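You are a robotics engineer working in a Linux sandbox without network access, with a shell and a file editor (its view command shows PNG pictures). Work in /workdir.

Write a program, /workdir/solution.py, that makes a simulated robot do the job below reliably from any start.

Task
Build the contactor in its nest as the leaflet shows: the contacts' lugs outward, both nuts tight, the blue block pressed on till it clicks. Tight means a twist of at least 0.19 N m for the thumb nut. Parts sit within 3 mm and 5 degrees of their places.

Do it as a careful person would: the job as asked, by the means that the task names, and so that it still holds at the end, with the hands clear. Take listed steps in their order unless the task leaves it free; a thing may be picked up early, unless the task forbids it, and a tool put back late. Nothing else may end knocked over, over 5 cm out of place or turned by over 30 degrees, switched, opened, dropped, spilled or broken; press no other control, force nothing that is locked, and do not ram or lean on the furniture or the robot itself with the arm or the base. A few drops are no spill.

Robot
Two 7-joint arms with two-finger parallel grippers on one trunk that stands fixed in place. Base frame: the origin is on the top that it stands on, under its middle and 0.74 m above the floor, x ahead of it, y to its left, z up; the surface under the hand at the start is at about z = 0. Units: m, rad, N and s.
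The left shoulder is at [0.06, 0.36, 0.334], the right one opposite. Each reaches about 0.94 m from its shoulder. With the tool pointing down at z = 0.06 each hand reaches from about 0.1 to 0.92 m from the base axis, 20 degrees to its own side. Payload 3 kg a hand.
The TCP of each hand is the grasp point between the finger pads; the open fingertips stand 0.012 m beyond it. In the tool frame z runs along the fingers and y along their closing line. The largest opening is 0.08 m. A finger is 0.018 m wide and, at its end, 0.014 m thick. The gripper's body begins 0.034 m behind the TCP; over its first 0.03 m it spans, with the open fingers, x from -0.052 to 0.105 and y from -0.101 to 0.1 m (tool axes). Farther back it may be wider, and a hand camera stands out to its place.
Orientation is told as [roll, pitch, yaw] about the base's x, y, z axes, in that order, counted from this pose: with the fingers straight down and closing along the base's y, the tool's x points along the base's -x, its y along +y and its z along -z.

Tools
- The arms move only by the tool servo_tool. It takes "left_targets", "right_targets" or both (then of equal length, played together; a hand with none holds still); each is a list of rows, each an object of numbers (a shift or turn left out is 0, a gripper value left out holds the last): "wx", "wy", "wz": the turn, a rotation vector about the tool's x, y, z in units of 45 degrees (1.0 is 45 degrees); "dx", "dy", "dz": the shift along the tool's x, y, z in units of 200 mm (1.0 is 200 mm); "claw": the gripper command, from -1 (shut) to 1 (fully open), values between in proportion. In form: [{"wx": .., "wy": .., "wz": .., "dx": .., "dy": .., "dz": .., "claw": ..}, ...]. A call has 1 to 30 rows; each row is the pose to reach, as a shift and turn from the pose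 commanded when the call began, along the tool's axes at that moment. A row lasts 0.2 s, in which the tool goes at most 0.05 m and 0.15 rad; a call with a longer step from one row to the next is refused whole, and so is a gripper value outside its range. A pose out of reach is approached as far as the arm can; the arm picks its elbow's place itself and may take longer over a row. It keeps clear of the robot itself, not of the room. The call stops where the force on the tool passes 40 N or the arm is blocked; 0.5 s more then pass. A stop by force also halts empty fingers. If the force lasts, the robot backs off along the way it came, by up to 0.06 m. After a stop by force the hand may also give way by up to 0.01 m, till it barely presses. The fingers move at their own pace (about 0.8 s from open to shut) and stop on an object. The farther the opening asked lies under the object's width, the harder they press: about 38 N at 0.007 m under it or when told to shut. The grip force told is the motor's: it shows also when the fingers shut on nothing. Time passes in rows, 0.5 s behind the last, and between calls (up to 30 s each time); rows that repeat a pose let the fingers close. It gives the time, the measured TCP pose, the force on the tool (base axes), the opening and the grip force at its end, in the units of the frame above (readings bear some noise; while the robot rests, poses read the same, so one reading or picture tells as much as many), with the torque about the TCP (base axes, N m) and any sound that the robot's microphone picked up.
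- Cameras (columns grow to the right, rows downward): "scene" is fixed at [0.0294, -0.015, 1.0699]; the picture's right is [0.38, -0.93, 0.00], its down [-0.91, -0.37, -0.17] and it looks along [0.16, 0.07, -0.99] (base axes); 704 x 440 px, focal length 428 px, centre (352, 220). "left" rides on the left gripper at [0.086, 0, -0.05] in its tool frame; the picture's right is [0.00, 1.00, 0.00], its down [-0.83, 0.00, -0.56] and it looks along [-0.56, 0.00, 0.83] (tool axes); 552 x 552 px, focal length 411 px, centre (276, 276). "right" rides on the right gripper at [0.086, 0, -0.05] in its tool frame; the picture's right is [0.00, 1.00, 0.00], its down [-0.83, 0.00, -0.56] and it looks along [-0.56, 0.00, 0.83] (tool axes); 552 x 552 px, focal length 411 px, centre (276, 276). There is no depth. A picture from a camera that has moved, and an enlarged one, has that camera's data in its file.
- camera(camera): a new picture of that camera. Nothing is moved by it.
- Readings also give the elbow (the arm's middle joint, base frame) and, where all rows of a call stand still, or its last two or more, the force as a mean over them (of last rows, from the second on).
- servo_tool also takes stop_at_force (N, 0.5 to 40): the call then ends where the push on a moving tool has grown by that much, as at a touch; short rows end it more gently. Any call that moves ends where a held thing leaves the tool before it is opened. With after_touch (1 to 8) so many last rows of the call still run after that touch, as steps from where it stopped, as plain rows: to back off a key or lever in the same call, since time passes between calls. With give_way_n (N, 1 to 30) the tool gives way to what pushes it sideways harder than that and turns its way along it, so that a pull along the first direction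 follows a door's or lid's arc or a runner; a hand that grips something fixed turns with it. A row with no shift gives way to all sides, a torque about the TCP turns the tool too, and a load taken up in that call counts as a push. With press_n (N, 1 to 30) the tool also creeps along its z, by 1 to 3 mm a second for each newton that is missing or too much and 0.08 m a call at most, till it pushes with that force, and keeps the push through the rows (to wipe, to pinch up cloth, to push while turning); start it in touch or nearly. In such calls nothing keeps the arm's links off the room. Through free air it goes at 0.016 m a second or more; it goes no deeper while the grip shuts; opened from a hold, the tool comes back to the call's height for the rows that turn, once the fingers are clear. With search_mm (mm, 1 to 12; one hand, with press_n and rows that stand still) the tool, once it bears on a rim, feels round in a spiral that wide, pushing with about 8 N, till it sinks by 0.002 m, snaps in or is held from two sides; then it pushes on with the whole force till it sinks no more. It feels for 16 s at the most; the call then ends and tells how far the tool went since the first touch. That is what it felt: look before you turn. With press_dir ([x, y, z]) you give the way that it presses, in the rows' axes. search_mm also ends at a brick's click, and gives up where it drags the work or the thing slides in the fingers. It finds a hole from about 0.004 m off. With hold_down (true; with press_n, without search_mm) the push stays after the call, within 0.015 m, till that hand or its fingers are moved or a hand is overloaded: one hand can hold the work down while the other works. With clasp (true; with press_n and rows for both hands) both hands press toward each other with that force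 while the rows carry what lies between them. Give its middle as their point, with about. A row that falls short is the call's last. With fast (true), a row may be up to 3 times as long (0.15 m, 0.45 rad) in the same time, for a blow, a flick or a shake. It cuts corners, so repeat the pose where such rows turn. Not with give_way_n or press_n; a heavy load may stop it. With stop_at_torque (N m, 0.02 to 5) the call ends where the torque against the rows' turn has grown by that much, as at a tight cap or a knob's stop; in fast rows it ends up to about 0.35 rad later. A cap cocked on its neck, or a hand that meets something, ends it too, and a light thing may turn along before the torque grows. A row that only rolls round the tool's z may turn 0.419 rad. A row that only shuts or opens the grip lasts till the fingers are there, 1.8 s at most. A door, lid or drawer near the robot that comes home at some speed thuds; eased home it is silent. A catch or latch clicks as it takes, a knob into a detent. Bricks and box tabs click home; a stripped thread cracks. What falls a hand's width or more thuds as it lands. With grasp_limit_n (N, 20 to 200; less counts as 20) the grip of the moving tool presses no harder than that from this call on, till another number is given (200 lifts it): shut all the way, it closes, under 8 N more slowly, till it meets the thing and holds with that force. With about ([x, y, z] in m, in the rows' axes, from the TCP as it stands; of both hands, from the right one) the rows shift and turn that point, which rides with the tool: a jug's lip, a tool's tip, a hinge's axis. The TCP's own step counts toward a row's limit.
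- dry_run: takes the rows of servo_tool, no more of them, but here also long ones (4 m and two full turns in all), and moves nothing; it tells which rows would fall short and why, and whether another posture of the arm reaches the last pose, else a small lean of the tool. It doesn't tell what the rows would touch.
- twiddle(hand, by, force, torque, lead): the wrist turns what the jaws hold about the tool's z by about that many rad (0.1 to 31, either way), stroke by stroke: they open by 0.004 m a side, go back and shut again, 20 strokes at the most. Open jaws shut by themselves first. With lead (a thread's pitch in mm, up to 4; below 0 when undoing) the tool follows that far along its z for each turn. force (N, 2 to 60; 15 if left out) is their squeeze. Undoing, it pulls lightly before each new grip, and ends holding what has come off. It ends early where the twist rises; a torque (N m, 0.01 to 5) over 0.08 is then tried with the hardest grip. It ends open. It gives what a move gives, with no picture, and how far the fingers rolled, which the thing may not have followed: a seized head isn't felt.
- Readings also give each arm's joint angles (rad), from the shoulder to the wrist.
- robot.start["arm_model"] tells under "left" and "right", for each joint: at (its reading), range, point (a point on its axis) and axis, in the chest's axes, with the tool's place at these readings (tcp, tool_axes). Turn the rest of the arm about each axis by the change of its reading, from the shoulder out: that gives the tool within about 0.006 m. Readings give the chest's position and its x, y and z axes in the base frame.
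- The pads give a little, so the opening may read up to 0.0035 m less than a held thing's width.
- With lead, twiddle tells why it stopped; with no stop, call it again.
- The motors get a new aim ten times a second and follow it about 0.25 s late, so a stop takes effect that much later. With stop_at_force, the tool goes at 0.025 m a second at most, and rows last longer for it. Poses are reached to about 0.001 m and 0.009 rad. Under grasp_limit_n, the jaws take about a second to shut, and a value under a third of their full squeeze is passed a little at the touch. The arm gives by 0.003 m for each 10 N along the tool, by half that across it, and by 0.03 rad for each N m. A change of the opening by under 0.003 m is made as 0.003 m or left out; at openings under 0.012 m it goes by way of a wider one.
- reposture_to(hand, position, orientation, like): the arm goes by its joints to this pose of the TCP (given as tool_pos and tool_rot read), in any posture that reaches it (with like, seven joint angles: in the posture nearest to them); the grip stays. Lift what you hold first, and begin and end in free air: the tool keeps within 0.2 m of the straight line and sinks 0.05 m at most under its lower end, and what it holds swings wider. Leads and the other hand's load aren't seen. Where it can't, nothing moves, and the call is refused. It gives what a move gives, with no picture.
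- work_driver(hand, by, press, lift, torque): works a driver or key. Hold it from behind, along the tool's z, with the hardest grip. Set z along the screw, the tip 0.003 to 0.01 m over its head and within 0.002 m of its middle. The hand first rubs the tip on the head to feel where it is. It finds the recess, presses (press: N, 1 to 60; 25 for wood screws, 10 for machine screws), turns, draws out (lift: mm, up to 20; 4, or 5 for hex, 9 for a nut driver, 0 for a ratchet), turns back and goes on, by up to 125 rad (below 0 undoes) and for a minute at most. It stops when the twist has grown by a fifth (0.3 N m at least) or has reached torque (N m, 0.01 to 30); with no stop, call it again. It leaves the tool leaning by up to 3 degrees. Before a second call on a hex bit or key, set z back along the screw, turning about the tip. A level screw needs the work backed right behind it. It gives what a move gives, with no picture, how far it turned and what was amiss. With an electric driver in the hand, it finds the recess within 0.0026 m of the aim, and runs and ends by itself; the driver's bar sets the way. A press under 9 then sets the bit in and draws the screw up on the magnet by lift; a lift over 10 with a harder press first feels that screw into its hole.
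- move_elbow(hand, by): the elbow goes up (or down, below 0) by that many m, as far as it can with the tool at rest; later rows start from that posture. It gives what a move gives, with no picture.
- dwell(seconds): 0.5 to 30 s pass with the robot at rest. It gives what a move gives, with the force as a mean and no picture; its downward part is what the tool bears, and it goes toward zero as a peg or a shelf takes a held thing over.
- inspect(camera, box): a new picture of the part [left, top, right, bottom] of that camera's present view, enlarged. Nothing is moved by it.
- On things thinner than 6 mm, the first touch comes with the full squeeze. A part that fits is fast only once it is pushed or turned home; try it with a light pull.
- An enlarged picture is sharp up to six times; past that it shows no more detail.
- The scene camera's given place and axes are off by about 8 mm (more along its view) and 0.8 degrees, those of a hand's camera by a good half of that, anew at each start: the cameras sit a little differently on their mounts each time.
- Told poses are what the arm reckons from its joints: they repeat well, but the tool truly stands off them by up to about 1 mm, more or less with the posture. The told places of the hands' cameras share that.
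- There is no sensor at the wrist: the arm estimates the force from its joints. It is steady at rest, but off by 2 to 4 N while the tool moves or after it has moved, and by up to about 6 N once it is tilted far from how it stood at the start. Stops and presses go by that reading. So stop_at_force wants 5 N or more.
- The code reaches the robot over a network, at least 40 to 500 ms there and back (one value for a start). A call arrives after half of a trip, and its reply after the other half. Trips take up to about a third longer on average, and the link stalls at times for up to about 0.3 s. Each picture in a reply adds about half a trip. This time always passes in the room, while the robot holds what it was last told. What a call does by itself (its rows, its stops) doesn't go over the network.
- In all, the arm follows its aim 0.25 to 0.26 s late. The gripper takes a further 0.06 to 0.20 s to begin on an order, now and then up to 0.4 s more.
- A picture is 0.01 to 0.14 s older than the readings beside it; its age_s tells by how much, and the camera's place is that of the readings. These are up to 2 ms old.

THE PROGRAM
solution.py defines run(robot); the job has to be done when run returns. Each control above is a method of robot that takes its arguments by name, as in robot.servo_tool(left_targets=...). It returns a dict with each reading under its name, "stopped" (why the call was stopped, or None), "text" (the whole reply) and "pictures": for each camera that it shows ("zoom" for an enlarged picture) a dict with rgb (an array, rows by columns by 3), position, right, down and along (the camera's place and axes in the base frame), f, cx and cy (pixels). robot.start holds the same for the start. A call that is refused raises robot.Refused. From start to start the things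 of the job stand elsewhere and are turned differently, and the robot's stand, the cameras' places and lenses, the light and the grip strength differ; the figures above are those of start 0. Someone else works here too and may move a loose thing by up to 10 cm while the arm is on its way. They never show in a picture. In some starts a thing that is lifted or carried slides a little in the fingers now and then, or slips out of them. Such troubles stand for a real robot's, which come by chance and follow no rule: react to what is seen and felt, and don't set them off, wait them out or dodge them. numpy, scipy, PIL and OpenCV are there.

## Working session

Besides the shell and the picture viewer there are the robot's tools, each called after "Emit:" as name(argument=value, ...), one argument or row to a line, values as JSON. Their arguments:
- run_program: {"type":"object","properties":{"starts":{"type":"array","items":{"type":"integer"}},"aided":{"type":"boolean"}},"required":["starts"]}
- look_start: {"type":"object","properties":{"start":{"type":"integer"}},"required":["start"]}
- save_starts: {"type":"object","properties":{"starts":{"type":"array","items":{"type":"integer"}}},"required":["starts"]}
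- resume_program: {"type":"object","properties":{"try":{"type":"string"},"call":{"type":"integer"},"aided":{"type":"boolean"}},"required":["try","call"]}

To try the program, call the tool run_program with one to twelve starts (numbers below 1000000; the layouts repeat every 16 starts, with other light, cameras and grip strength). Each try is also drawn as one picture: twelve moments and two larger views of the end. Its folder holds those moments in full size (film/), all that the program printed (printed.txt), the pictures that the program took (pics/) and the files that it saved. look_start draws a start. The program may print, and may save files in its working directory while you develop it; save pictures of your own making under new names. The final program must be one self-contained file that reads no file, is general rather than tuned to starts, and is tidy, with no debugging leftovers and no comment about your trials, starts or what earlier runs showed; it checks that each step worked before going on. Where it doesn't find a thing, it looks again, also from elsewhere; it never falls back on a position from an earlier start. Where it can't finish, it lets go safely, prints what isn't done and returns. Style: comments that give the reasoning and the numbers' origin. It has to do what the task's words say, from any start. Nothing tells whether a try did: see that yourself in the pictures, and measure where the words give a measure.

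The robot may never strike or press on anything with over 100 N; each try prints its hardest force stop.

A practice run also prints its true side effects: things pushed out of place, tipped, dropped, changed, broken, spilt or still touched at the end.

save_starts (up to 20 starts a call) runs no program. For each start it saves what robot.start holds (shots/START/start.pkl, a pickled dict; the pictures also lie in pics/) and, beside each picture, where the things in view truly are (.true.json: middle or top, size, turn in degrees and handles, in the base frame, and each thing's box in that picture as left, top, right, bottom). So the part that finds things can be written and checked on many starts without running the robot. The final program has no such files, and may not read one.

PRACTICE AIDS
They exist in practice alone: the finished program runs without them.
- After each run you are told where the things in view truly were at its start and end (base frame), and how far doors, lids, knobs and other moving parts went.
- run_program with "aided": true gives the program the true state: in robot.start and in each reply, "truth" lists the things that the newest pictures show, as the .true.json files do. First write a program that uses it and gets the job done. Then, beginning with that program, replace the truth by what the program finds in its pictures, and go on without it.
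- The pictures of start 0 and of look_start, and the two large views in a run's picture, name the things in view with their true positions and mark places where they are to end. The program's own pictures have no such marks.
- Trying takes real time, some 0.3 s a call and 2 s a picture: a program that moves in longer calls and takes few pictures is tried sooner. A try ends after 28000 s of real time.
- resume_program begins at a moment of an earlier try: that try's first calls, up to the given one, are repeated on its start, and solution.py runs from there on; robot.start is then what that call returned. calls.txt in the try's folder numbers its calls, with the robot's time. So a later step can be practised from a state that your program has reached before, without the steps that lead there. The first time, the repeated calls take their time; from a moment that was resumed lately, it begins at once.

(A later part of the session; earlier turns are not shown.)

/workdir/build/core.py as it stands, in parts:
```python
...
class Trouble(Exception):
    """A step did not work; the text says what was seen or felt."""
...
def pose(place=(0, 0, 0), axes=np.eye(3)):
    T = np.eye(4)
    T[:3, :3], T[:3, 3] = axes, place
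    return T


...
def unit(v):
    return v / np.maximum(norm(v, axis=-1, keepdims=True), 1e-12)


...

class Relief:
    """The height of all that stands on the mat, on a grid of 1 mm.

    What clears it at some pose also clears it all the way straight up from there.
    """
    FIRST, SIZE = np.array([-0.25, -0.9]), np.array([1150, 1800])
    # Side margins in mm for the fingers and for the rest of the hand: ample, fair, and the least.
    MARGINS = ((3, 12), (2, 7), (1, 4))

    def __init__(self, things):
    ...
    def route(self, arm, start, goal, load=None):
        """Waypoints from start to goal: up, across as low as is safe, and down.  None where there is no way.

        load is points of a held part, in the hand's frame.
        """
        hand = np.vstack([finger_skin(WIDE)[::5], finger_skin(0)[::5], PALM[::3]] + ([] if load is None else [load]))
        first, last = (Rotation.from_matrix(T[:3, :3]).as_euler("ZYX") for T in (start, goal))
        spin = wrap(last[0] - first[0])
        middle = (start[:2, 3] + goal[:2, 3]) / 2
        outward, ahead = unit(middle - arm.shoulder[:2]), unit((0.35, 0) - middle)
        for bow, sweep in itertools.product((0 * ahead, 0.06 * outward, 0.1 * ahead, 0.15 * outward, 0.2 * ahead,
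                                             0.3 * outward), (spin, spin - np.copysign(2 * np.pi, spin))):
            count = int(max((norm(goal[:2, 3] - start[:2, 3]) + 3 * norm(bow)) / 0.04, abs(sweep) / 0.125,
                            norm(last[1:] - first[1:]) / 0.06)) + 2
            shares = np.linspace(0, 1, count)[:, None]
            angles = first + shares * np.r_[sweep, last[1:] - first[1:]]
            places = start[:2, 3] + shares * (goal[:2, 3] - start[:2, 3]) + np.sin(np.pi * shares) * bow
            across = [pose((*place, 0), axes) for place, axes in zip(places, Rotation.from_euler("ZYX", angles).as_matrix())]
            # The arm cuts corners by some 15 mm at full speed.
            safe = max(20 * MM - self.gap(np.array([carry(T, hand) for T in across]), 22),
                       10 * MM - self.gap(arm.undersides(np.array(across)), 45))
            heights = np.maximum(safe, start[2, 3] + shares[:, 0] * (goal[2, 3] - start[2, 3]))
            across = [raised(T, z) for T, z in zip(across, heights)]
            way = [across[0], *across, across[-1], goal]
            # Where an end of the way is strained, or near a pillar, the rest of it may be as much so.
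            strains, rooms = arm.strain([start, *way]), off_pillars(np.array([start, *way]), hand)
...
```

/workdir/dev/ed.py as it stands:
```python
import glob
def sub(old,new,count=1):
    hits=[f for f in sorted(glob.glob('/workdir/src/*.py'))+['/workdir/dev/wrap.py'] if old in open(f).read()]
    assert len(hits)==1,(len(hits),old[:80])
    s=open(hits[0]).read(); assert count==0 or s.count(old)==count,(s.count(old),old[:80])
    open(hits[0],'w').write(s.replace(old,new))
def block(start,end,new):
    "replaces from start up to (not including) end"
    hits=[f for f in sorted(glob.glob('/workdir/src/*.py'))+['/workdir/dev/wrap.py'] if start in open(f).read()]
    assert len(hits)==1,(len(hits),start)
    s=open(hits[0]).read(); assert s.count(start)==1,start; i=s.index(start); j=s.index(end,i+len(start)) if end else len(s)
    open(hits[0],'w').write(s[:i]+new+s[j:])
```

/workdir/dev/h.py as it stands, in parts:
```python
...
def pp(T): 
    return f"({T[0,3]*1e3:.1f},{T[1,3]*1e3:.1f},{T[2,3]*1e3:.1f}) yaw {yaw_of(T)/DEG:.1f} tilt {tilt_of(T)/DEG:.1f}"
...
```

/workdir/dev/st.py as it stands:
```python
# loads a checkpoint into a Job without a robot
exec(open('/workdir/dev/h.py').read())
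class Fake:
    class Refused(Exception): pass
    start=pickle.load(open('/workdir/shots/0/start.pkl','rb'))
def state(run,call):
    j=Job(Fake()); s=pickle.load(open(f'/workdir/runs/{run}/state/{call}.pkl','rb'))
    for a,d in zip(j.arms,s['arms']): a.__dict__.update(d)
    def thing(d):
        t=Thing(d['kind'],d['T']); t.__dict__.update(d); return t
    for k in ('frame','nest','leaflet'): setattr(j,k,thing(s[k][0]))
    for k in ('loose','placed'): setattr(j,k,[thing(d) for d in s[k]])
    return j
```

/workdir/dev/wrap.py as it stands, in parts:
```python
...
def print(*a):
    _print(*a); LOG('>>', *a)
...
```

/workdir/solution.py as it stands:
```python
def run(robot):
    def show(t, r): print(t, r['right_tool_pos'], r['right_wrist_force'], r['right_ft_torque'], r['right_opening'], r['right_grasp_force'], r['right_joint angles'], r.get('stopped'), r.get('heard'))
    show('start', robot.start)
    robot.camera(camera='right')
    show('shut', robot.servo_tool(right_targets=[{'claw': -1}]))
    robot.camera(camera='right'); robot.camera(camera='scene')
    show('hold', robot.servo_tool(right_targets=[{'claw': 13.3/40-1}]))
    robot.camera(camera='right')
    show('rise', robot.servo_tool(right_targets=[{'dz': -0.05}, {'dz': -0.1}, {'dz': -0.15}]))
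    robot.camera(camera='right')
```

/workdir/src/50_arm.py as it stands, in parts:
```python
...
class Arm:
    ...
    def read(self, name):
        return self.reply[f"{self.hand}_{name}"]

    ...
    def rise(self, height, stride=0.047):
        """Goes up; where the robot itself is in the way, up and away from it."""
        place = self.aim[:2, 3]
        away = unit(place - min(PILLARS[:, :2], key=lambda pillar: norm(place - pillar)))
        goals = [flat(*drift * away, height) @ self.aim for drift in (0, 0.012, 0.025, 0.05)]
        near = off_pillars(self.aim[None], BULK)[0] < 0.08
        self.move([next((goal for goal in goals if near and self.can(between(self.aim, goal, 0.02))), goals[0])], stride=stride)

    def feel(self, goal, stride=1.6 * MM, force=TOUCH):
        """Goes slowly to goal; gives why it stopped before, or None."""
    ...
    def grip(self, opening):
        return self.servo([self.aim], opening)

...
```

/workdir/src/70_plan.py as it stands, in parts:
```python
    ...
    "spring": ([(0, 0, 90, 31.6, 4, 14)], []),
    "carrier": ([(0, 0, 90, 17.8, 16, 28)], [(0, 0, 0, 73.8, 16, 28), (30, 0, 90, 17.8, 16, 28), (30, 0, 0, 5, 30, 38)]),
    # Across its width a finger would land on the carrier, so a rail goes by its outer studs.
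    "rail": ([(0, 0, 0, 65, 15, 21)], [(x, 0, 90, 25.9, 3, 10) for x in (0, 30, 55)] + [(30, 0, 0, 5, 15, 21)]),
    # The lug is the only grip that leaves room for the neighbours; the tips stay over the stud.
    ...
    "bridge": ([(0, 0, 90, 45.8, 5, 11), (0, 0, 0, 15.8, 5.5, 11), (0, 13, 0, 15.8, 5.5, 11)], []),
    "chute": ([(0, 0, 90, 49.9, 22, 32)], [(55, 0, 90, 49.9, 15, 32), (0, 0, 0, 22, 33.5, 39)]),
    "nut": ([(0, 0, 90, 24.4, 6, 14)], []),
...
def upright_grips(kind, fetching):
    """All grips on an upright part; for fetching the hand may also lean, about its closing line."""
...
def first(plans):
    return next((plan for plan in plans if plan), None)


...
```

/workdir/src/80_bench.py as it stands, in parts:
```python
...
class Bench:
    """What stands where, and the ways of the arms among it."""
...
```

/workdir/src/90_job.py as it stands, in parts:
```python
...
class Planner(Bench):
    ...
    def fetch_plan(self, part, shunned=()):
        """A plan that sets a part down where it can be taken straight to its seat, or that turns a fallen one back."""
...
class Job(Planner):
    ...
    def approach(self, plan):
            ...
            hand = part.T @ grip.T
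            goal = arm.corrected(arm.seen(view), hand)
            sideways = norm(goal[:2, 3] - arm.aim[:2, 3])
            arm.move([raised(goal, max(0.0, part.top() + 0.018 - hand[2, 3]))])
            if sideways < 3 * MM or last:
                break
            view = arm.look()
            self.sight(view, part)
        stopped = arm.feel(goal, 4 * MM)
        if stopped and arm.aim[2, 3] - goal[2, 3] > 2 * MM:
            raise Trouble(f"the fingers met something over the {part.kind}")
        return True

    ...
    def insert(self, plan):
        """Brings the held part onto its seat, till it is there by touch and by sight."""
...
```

View /workdir/view/a.png

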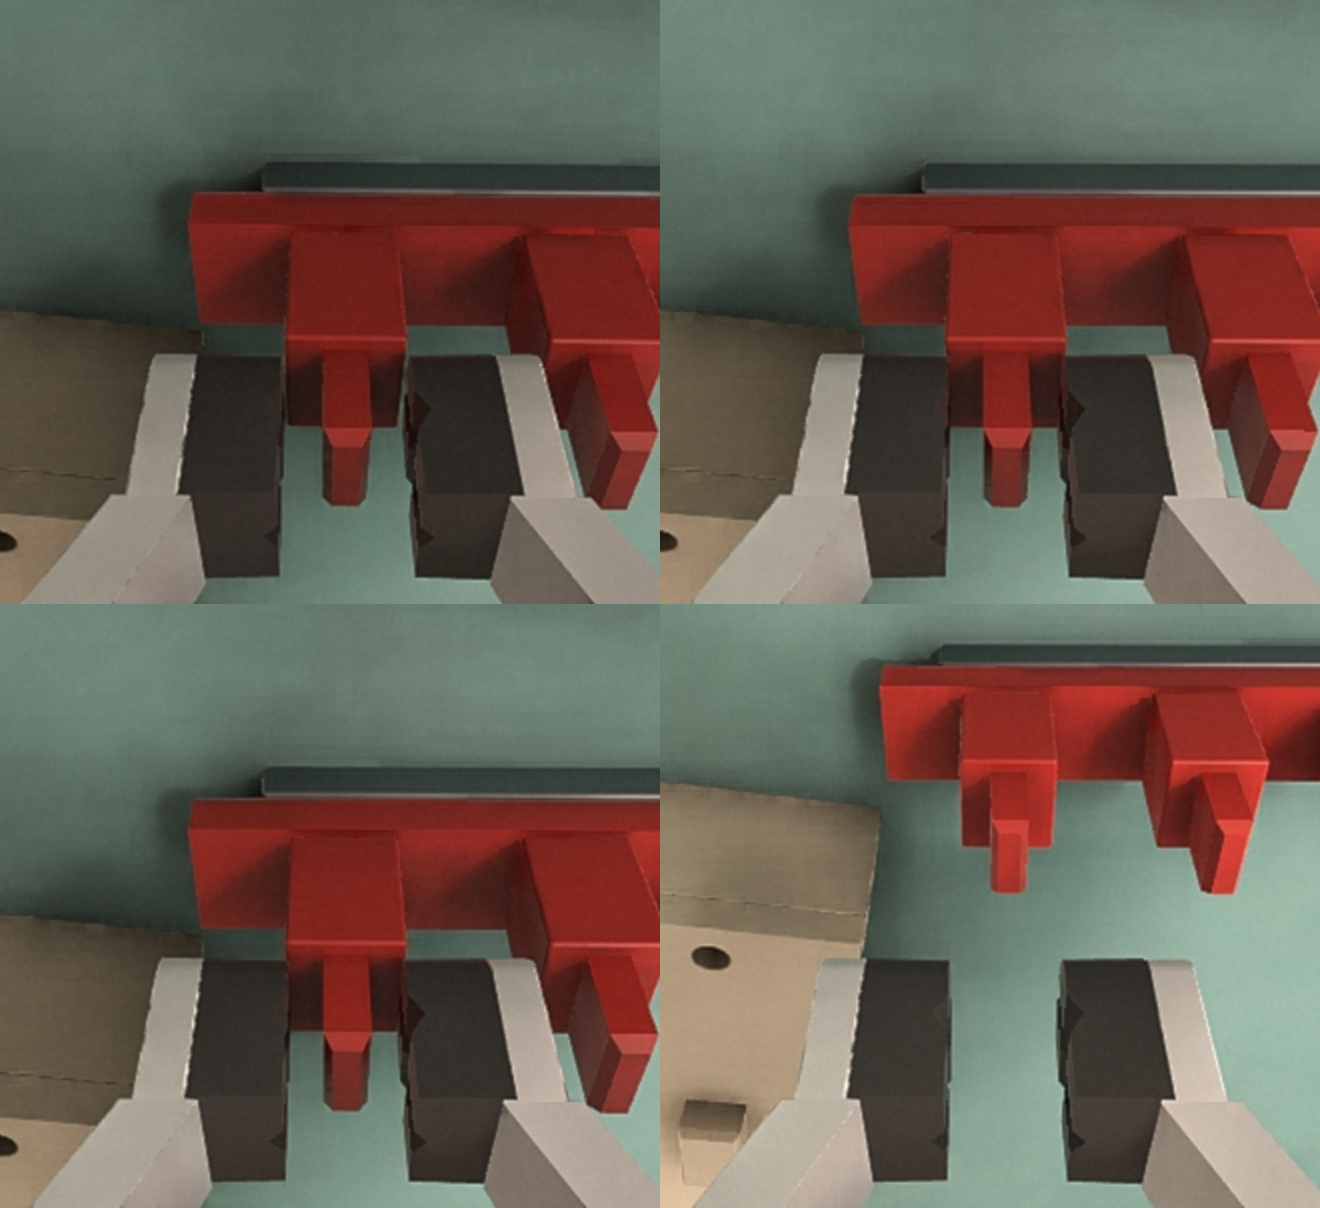

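```bash
cd /workdir && python3 - <<'E'
import sys; sys.path.insert(0,'/workdir/dev')
from ed import *
block("        middle = (start[:2, 3] + goal[:2, 3]) / 2\n        outward, ahead","            across = [pose((*place",'''        for track, sweep in itertools.product(tracks(start[:2, 3], goal[:2, 3], arm.shoulder[:2]),
                                              (spin, spin - np.copysign(2 * np.pi, spin))):
            length = norm(np.diff(track, axis=0), axis=1).max() * len(track)
            count = int(max(length / 0.044, abs(sweep) / 0.125, norm(last[1:] - first[1:]) / 0.06)) + 2
            shares = np.linspace(0, 1, count)[:, None]
            angles = first + shares * np.r_[sweep, last[1:] - first[1:]]
            places = np.transpose([np.interp(shares[:, 0], SHARES[:, 0], values) for values in track.T])
''')
sub('''class Relief:
''','''SHARES = np.linspace(0, 1, 41)[:, None]


def tracks(start, goal, foot):
    """Lines over the mat from start to goal: straight, in arcs round the arm's foot, and bowed away from the post."""
    bow = np.sin(np.pi * SHARES)
    straight = start + SHARES * (goal - start)
    ends = np.array([(norm(end - foot), np.arctan2(*(end - foot)[::-1])) for end in (start, goal)])
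    radius, angle = np.hsplit(ends[0] + SHARES * (ends[1] - ends[0]), 2)
    yield straight
    for size in (0.05, 0.1, 0.15, 0.22):
        yield foot + (radius + size * bow) * np.c_[np.cos(angle), np.sin(angle)]
        yield straight + size * bow * unit((0.35, 0) - (start + goal) / 2)


class Relief:
''')
sub("(30, 0, 0, 5, 30, 38)","(30, 0, 0, 5, 31.5, 38)")
sub("(0, 0, 0, 22, 33.5, 39)","(0, 0, 0, 22, 34, 39)")
sub('([(0, 0, 0, 65, 15, 21)], [(x, 0, 90, 25.9, 3, 10) for x in (0, 30, 55)] + [(30, 0, 0, 5, 15, 21)])','([(0, 0, 0, 65, 15.5, 21)], [(x, 0, 90, 25.9, 3, 10) for x in (0, 30, 55)] + [(30, 0, 0, 5, 16, 21)])')
sub('''        stopped = arm.feel(goal, 4 * MM)
        if stopped and arm.aim[2, 3] - goal[2, 3] > 2 * MM:
            raise Trouble(f"the fingers met something over the {part.kind}")
''','''        if arm.feel(goal, 4 * MM):
            if arm.aim[2, 3] - goal[2, 3] > 2 * MM:
                raise Trouble(f"the fingers met something over the {part.kind}")
            arm.rise(2 * MM)        # tips that bear on something would drag as they shut
''')
E
grep -n "lowest <= top - 5" src/*; cat > dev/t1.py <<'E'
exec(open('/workdir/dev/st.py').read())
Arm.can=lambda s,p:True; Bench.clear_for=lambda s,a:None
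j=state('030_start21',834); part=j.loose[0]
t=time.time(); p=j.fetch_plan(part); print(p and (p.arm.hand,pp(part.T@p.grip.T),pp(p.target@p.grip.T)),time.time()-t)
print({k:len(upright_grips(k,True)) for k in STEP_OF})
E
python3 dev/t1.py
```

```text
src/70_plan.py:80:            for twin, side in itertools.product(symmetries(kind), BOTH) if lowest <= top - 5 else ():
('right', '(37.7,-535.9,26.7) yaw 127.9 tilt 48.0', '(265.1,-17.0,26.7) yaw -150.0 tilt 48.0') 0.6429412364959717
{'coil': 108, 'spring': 144, 'carrier': 108, 'rail': 124, 'contact': 36, 'bridge': 56, 'chute': 72, 'nut': 144, 'block': 36}
```

```bash
cd /workdir && ls && ls dev src && cat dev/build.sh && wc -l src/* && dev/build.sh && wc -l solution.py
```

```text
__pycache__
build
dev
pics
runs
shots
solution.py
src
start0
view
dev:
build.sh
c.sh
dimfit.py
e1.py
e10.py
e11.py
e2.py
e3.py
e4.py
e5.py
e6.py
e7.py
e8.py
e9.py
ed.py
h.py
lg.sh
models.py
mont.py
mount7.pkl
mount7b.pkl
opt.py
opt_release.py
ov.py
rect.py
sheet.py
st.py
t.py
t1.py
t_bias.py
t_car.py
t_expo.py
t_find.py
t_fore.py
t_gauge.py
t_hang.py
t_held.py
t_mem.py
t_near.py
t_plan.py
t_reg.py
t_rest.py
t_rests.py
t_sits.py
t_slips.py
t_unmoved.py
tab.py
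vlib.py
wrap.py
xlib.py

src:
10_geometry.py
20_models.py
25_shapes.py
30_vision.py
40_finding.py
50_arm.py
60_room.py
70_plan.py
80_bench.py
90_job.py
#!/bin/bash
# usage: build.sh [extra dev file appended]
cd /workdir
cat src/*.py > build/core.py
cat build/core.py "$@" > solution.py
python3 -m py_compile solution.py && wc -l solution.py
   101 src/10_geometry.py
   218 src/20_models.py
    51 src/25_shapes.py
   230 src/30_vision.py
   207 src/40_finding.py
   205 src/50_arm.py
   104 src/60_room.py
   177 src/70_plan.py
   217 src/80_bench.py
   533 src/90_job.py
  2043 total
2043 solution.py
2043 solution.py
```

```bash
cd /workdir && cat src/10_geometry* src/20_models* src/25_shapes*
```

```text
"""Builds the contactor in its nest, in the leaflet's order.

The hand cameras do all the looking.  Every thing has a small solid model, and
the model's edges are fitted to the pictures: to find a part on the mat, to see
how it lies in the fingers, to see where its seat is, and to check that it sits.
Parts that cannot be taken straight to their seat (too near an arm's foot, the
leaflet or the frame, or too far off) are first fetched to a free spot.

Poses are 4 x 4 matrices in metres.  Models and grips are written in millimetres.
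"""
import itertools
from collections import Counter, namedtuple
from contextlib import suppress
from functools import cached_property, lru_cache

import cv2
import numpy as np
from scipy.optimize import least_squares
from scipy.spatial.transform import Rotation

MM = 0.001
DEG = np.pi / 180
BOTH = (-1, 1)
inv = np.linalg.inv
norm = np.linalg.norm


class Trouble(Exception):
    """A step did not work; the text says what was seen or felt."""


class DeadEnd(Trouble):
    """A step did not work, and cannot be begun anew."""


# ---------------------------------------------------------------- geometry

def turn(x=0.0, y=0.0, z=0.0):
    return Rotation.from_rotvec([x, y, z]).as_matrix()


def pose(place=(0, 0, 0), axes=np.eye(3)):
    T = np.eye(4)
    T[:3, :3], T[:3, 3] = axes, place
    return T


def flat(x=0.0, y=0.0, z=0.0, yaw=0.0):
    return pose((x, y, z), turn(z=yaw))


def twist(step):
    """The pose made of a shift and a rotation vector, six numbers in all."""
    return pose(step[:3], turn(*step[3:]))


def untwist(T):
    return np.r_[T[:3, 3], Rotation.from_matrix(T[:3, :3]).as_rotvec()]


def carry(T, points):
    return np.asarray(points) @ T[:3, :3].T + T[:3, 3]


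def unit(v):
    return v / np.maximum(norm(v, axis=-1, keepdims=True), 1e-12)


def wrap(angle, period=2 * np.pi):
    return (angle + period / 2) % period - period / 2


def yaw_of(T):
    return np.arctan2(T[1, 0], T[0, 0])


def tilt_of(T):
    return np.arccos(np.clip(T[2, 2], -1, 1))


def raised(T, height):
    return flat(z=height) @ T


def lattice(*steps):
    """The poses made of all combinations of these shifts (mm) and turns (degrees), along and about x, y and z."""
    values = np.array(list(itertools.product(*(np.atleast_1d(step) for step in steps)))) * np.repeat([MM, DEG], 3)
    poses = np.tile(np.eye(4), (len(values), 1, 1))
    poses[:, :3, :3], poses[:, :3, 3] = Rotation.from_rotvec(values[:, 3:]).as_matrix(), values[:, :3]
    return poses


def span(count, stride):
    return np.arange(-int(count), count + 1) * stride


def spread(*values):
    """Standard deviations of a pose: three in mm, then three in degrees."""
    return np.array(values, float) * np.repeat([MM, DEG], 3)


# ------------------------------------------------------------ solid models
# A model is a list of pieces.  A piece may have a convex body ("corners" and
# "planes"), sharp "edges", and "wires": centre lines with a radius, whose
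# outline depends on where they are seen from.

def prism(low, high):
    low, high = np.array(low, float) * MM, np.array(high, float) * MM
    sides = unit(np.cross(np.roll(low, -1, 0) - low, high - low))
    planes = np.vstack([np.c_[sides, (sides * low).sum(1)],
                        [0, 0, -1, -low[0, 2]], [0, 0, 1, high[0, 2]]])
    edges = [np.stack([rim, np.roll(rim, -1, 0)], 1) for rim in (low, high)]
    return {"planes": planes, "corners": np.vstack([low, high]),
            "edges": np.concatenate(edges + [np.stack([low, high], 1)])}


def box(x, y, length, width, z0, z1, top=None):
    """An upright box about (x, y); top gives its upper size where it tapers."""
    def rim(a, b, z):
        return [(x + i * a / 2, y + j * b / 2, z) for i, j in ((1, -1), (1, 1), (-1, 1), (-1, -1))]
    return prism(rim(length, width, z0), rim(*(top or (length, width)), z1))


def circle(x, y, diameter, z, count):
    angles = np.arange(count) * 2 * np.pi / count
    return np.c_[x + diameter / 2 * np.cos(angles), y + diameter / 2 * np.sin(angles), np.full(count, z)]


def hoop(x, y, diameter, z, wire=0.0):
    """A level circle: the rim of a bore or, with a wire radius, a turn of a spring."""
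    count = max(12, int(1.5 * diameter))
    rim = circle(x, y, diameter / np.cos(np.pi / count), z, count) * MM
    return {"wires": [(a, b, wire * MM) for a, b in zip(rim, np.roll(rim, -1, 0))]}


def rod(x, y, diameter, z0, z1):
    body = prism(circle(x, y, diameter, z0, 8), circle(x, y, diameter, z1, 8))
    axis = np.array([(x, y, z0), (x, y, z1)]) * MM
    return {"planes": body["planes"], "corners": body["corners"], "wires": [(*axis, diameter / 2 * MM)]}


def pin(x, y, z0, z1):
    """Pins and studs are all 5 mm thick and taper to 3 mm at the tip."""
    return [rod(x, y, 5, z0, z1 - 2), hoop(x, y, 5, z0), hoop(x, y, 3, z1)]


def square_ring(outer, inner, z0, z1):
    middle, wall = (outer + inner) / 4, (outer - inner) / 2
    return ([box(s * middle, 0, wall, outer, z0, z1) for s in BOTH]
            + [box(0, s * middle, inner, wall, z0, z1) for s in BOTH])


class Shape:
    """A model, with points strewn along all of its edges."""

    def __init__(self, pieces, spacing=1.5):
        bodies = [p for p in pieces if "planes" in p]
        most = max(len(p["planes"]) for p in bodies)
        self.planes = np.array([np.resize(p["planes"], (most, 4)) for p in bodies])
        self.hulls = [p["corners"] for p in bodies]
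        self.low, self.high = np.vstack(self.hulls).min(0), np.vstack(self.hulls).max(0)
        self.middle = (self.low + self.high) / 2

        def strew(a, b, radius=0.0):
            count = max(1, int(norm(b - a) / (spacing * MM)))
            points = a + np.outer((np.arange(count) + 0.5) / count, b - a)
            return np.c_[points, np.tile(np.r_[unit(b - a), radius], (count, 1))]

        marks = [strew(a, b, s * radius) for p in pieces for a, b, radius in p.get("wires", ())
                 for s in (BOTH if radius else (1,))]
        for a, b in (edge for p in pieces for edge in p.get("edges", ())):
            # Where pieces join flush there is no edge: two or all four of the
            # quarters round the line are then filled.
            line = strew(a, b)
            u = unit(np.cross(b - a, (1, 0, 0) if abs(line[0, 5]) > 0.7 else (0, 0, 1)))
            v = np.cross(line[0, 3:6], u)
            filled = sum(self.holds(line[:, :3] + 0.25 * MM * (i * u + j * v)) for i in BOTH for j in BOTH)
            marks.append(line[(filled < 2) | (filled == 3)])
        marks = np.vstack(marks)
        self.points, self.tangents, self.radii = marks[:, :3], marks[:, 3:6], marks[:, 6:]

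    def holds(self, points):
        return ((self.planes[..., :3] @ points.T - self.planes[..., 3:]).max(1) < 0).any(0).astype(int)

    def near(self, point, margin):
        return bool(((point > self.low - margin) & (point < self.high + margin)).all())

    def outline(self, eye):
        return self.points + self.radii * unit(np.cross(self.tangents, self.points - eye))

    def hides(self, points, eye):
        """Which points have this body between them and the eye (shrunk a little, to spare its own edges)."""
        rays = unit(points - eye)
        near = norm(np.cross(rays, self.middle - eye), axis=1) < norm(self.high - self.low) / 2
        gap = self.planes[..., 3:] - 0.15 * MM - self.planes[..., :3] @ points[near].T
        rate = self.planes[..., :3] @ (eye - points[near]).T
        cut = gap / np.where(abs(rate) < 1e-12, 1e-12, rate)
        enter = np.where(rate <= -1e-12, cut, 0).max(1)
        leave = np.where(rate > -1e-12, cut, 1).min(1)
        hidden = np.zeros(len(points), bool)
        hidden[near] = (enter < leave).any(0)
        return hidden


# All sizes below were measured in hand-camera pictures taken from several sides.
# Each model has its origin under its middle, on the face that it stands on.

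def frame_model():
    """The magnet frame as it stands in the nest, 6 mm over the mat; x runs from wall to wall."""
    pieces = [box(0, 0, 132, 89.8, 6, 12), box(0, 0, 18, 18, 12, 44), box(0, 0, 18, 18, 44, 46, (16, 16))]
    for s in BOTH:
        pieces += [box(s * 55.05, 0, 21.9, 89.8, 12, 50), box(s * 58.35, 0, 15.3, 89.8, 50, 66),
                   box(0, s * 43.1, 88.2, 3.6, 12, 21.8), box(s * 37, 0, 7.8, 17.8, 12, 45.9)]
        pieces += pin(s * 58, 0, 66, 119.6)
        for t in BOTH:
            pieces += [box(s * 47.4, t * 27.8, 6.6, 34.2, 50, 66)] + pin(s * 58, t * 30, 66, 74)
    return pieces


def nest_model():
    pieces = [box(0, 0, 184, 110, 0, 6)]
    for s, t in itertools.product(BOTH, BOTH):
        pieces += [box(s * 70.5, t * 42.5, 8, 22, 6, 18), box(s * 59, t * 49.5, 15, 8, 6, 18)]
    return pieces


def coil_model():
    return square_ring(42, 19.4, 0, 2.5) + square_ring(37.8, 19.4, 2.5, 25.4) + square_ring(42, 19.4, 25.4, 27.9)


def spring_model():
    # The body is what a mask of the mat shows of it; the turns hide too little to matter.
    body = prism(circle(0, 0, 31.6, 0, 16), circle(0, 0, 31.6, 14, 16))
    return [{"planes": body["planes"] * (1, 1, 1, 0), "corners": body["corners"]},
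            *(hoop(0, 0, 29, z, 1.3) for z in (1.3, 7, 12.7))]


def carrier_model():
    pieces = [box(0, 0, 81.8, 19.6, 0, 7), box(0, 0, 100, 19.9, 7, 12.2)]
    for x in (-30, 0, 30):
        pieces += [box(x, 0, 13.8, 17.8, 12.2, 28.4), box(x, 0, 5, 13.9, 28.4, 37.5),
                   box(x, 0, 5, 13.9, 37.5, 39.9, (3.1, 12))]
    return pieces


def rail_model():
    pieces = [box(0, 0, 131.9, 25.9, 0, 9.9)]
    for s in BOTH:
        pieces += [hoop(s * 58, 0, 6.1, 9.9), box(s * 15, 0, 6.3, 25.6, 9.9, 13.9),
                   box(s * 43.1, 0, 2.5, 25.6, 9.9, 13.9)]
    return pieces + [piece for x in (-30, 0, 30) for piece in pin(x, 0, 9.9, 22)]


def contact_model():
    """The origin is in the bore; the lug stands at -y, the silver pad lies at +y."""
    return [box(0, -1, 20.8, 33.9, 0, 2.9), box(0, -16.5, 20.8, 2.9, 2.9, 18.9),
            hoop(0, 0, 6.4, 2.9), hoop(0, 10, 8, 3.2)]


def bridge_model():
    return ([box(s * 5.5, 0, 4.8, 45.8, 0, 2.9) for s in BOTH] + [box(0, s * 15.3, 6.2, 15.2, 0, 2.9) for s in BOTH]
            + [box(s * 7.03, 0, 1.74, 45.8, 2.9, 10.9) for s in BOTH])


def chute_model():
    pieces = [box(0, 0, 132, 49.9, 26.2, 31.9), box(0, 0, 22, 12, 31.9, 38.5)]
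    for s in BOTH:
        pieces += [box(s * 56.55, 0, 18.9, 49.9, 0, 26.2), box(s * 15, 0, 2.9, 49.8, 7, 26.2),
                   hoop(s * 58, 0, 6.4, 31.9)]
    return pieces


def nut_model():
    body = prism(circle(0, 0, 24.4, 4, 16), circle(0, 0, 24.4, 14, 16))
    return [{**rod(0, 0, 24.4, 4, 14), "planes": body["planes"], "corners": body["corners"]}, rod(0, 0, 12, 0, 4),
            hoop(0, 0, 24.4, 4), hoop(0, 0, 24.4, 14), hoop(0, 0, 5.6, 14)]


def block_model():
    """Four screws on top, and underneath the pocket that takes the chute's head."""
    pieces = [box(0, 0, 39.8, 32, 0, 26.2), {"wires": [(a, b, 0) for a, b in box(0, 0, 22.8, 12.8, 0, 7)["edges"][:4]]}]
    return pieces + [hoop(s * 11, t * 9, diameter, z) for s in BOTH for t in BOTH
                     for diameter, z in ((8.6, 26.2), (5.4, 28.2))]


def skin(pieces, spacing):
    """Points all over the faces of box-like pieces."""
    points = []
    for low, high in (piece["corners"].reshape(2, 4, 3) for piece in pieces):
        sizes = norm([high[1] - high[0], high[2] - high[1], high[0] - low[0]], axis=1)
        shares = np.array(list(itertools.product(*(np.linspace(0, 1, int(s / spacing / MM) + 2) for s in sizes))))
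        u, v, w = shares[(shares % 1 == 0).any(1)].T[..., None]
        below, above = (rim[0] + u * (rim[1] - rim[0]) + v * (rim[2] - rim[1]) for rim in (low, high))
        points.append(below + w * (above - below))
    return np.vstack(points)


def leaflet_model():
    """A tent board; x runs along its ridge."""
    return [box(0, 0, 416, 180, 0, 265, (416, 2))]


def finger_model(opening, extra=0.0):
    """Both fingers in the hand's frame: origin at the TCP, z up the hand, x toward the camera."""
    def rim(side, width, thickness, z):
        near, far = opening / 2, opening / 2 + thickness + extra
        ends = (near, far, far, near) if side > 0 else (-far, -near, -near, -far)
        return [(i * (width / 2 + extra), y, z) for i, y in zip((1, 1, -1, -1), ends)]
    return [prism(rim(s, *low), rim(s, *high)) for s in BOTH
            for low, high in (((18, 14.5, -12), (22, 26, 21)), ((22, 26, 21), (22, 26, 34)))]


def palm_model():
    """The gripper's body, its cable box, the camera with its bracket, and the flange."""
    return [box(0, 0, 40, 200, 34, 50, (54, 204)), box(0, 0, 54, 204, 50, 105), box(-41, 0, 22, 28, 44, 83),
            box(44, 0, 34, 20, 76, 100), box(70, 0, 18, 20, 68, 90), box(93, 0, 30, 28, 49, 84),
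            box(0, 0, 84, 84, 105, 135), box(0, 0, 110, 110, 135, 250)]


SHAPES = {"frame": Shape(frame_model(), 2.5), "nest": Shape(nest_model(), 3),
          "stand": Shape(frame_model() + nest_model(), 3), "leaflet": Shape(leaflet_model(), 5),
          "coil": Shape(coil_model()), "spring": Shape(spring_model()), "carrier": Shape(carrier_model()),
          "rail": Shape(rail_model()), "contact": Shape(contact_model(), 1), "bridge": Shape(bridge_model(), 1),
          "chute": Shape(chute_model()), "nut": Shape(nut_model(), 1), "block": Shape(block_model())}

# The turn after which a thing looks the same again, in degrees; round things have none.
PERIODS = {"stand": 180, "leaflet": 180, "coil": 90, "spring": 0, "carrier": 180, "rail": 180,
           "contact": 360, "bridge": 180, "chute": 180, "nut": 0, "block": 180}

# Typical colours, as log(red / green) and log(blue / green).
TINTS = {"stand": (0.02, -0.03), "coil": (0.1, -0.2), "spring": (-0.05, -0.03), "carrier": (1.0, -0.05),
         "rail": (0.02, -0.03), "contact": (0.5, -0.35), "bridge": (0.55, -0.35), "chute": (0.05, -0.12),
         "nut": (0.25, -0.85), "block": (-0.3, 0.35)}



# A part that has fallen lies turned about its x or its y axis.  For each such axis: the angles at
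# which it can rest (degrees), a point where it can be pinched along that axis, and its width there.
X, Y = np.eye(3)[:2]
FALLS = {
    "coil": [(X, (90,), (0, 0, 14), 40)],
    "spring": [(X, (90,), (0, 0, 7), 31.6)],
    "carrier": [(X, (90,), (0, 0, 25), 73.8)],
    "rail": [(X, (90,), (0, 0, 26), 65)],
    "contact": [(X, (90, 207), (0, -12, 5), 20.8), (Y, (90,), (0, -16.5, 14), 2.9), (-Y, (90,), (0, -16.5, 14), 2.9)],
    "bridge": [(Y, (90, 180), (0, 0, 5), 45.8), (X, (90,), (0, 0, 5), 15.8)],
    "chute": [(X, (90,), (0, 0, 44), 22)],
    "nut": [(X, (90, 180), (0, 0, 9), 24.4)],
    "block": [(X, (90, 180), (0, 0, 13), 39.8), (Y, (90,), (0, 0, 13), 32)],
}
# T is the part's pose over its spot on the mat; a turn back about the axis leads to the rest numbered back.
Rest = namedtuple("Rest", "T axis point width back")


def grounded(kind, axes):
    """The pose of a part that is turned like this, with its middle over the origin and its lowest corner on the mat."""
    shape = SHAPES[kind]
    return pose((*-axes[:2] @ shape.middle, -(np.vstack(shape.hulls) @ axes[2]).min()), axes)


@lru_cache(None)
def rests(kind):
    """The ways in which a thing can lie on the mat; number 0 is upright."""
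    found = [Rest(np.eye(4), None, None, None, 0)]
    for axis, angles, point, width in FALLS.get(kind, ()):
        for i, angle in enumerate(angles):
            T = grounded(kind, turn(*axis * angle * DEG))
            found.append(Rest(T, axis, carry(T, np.array(point) * MM) / MM, width, len(found) - 1 if i else 0))
    return found
```

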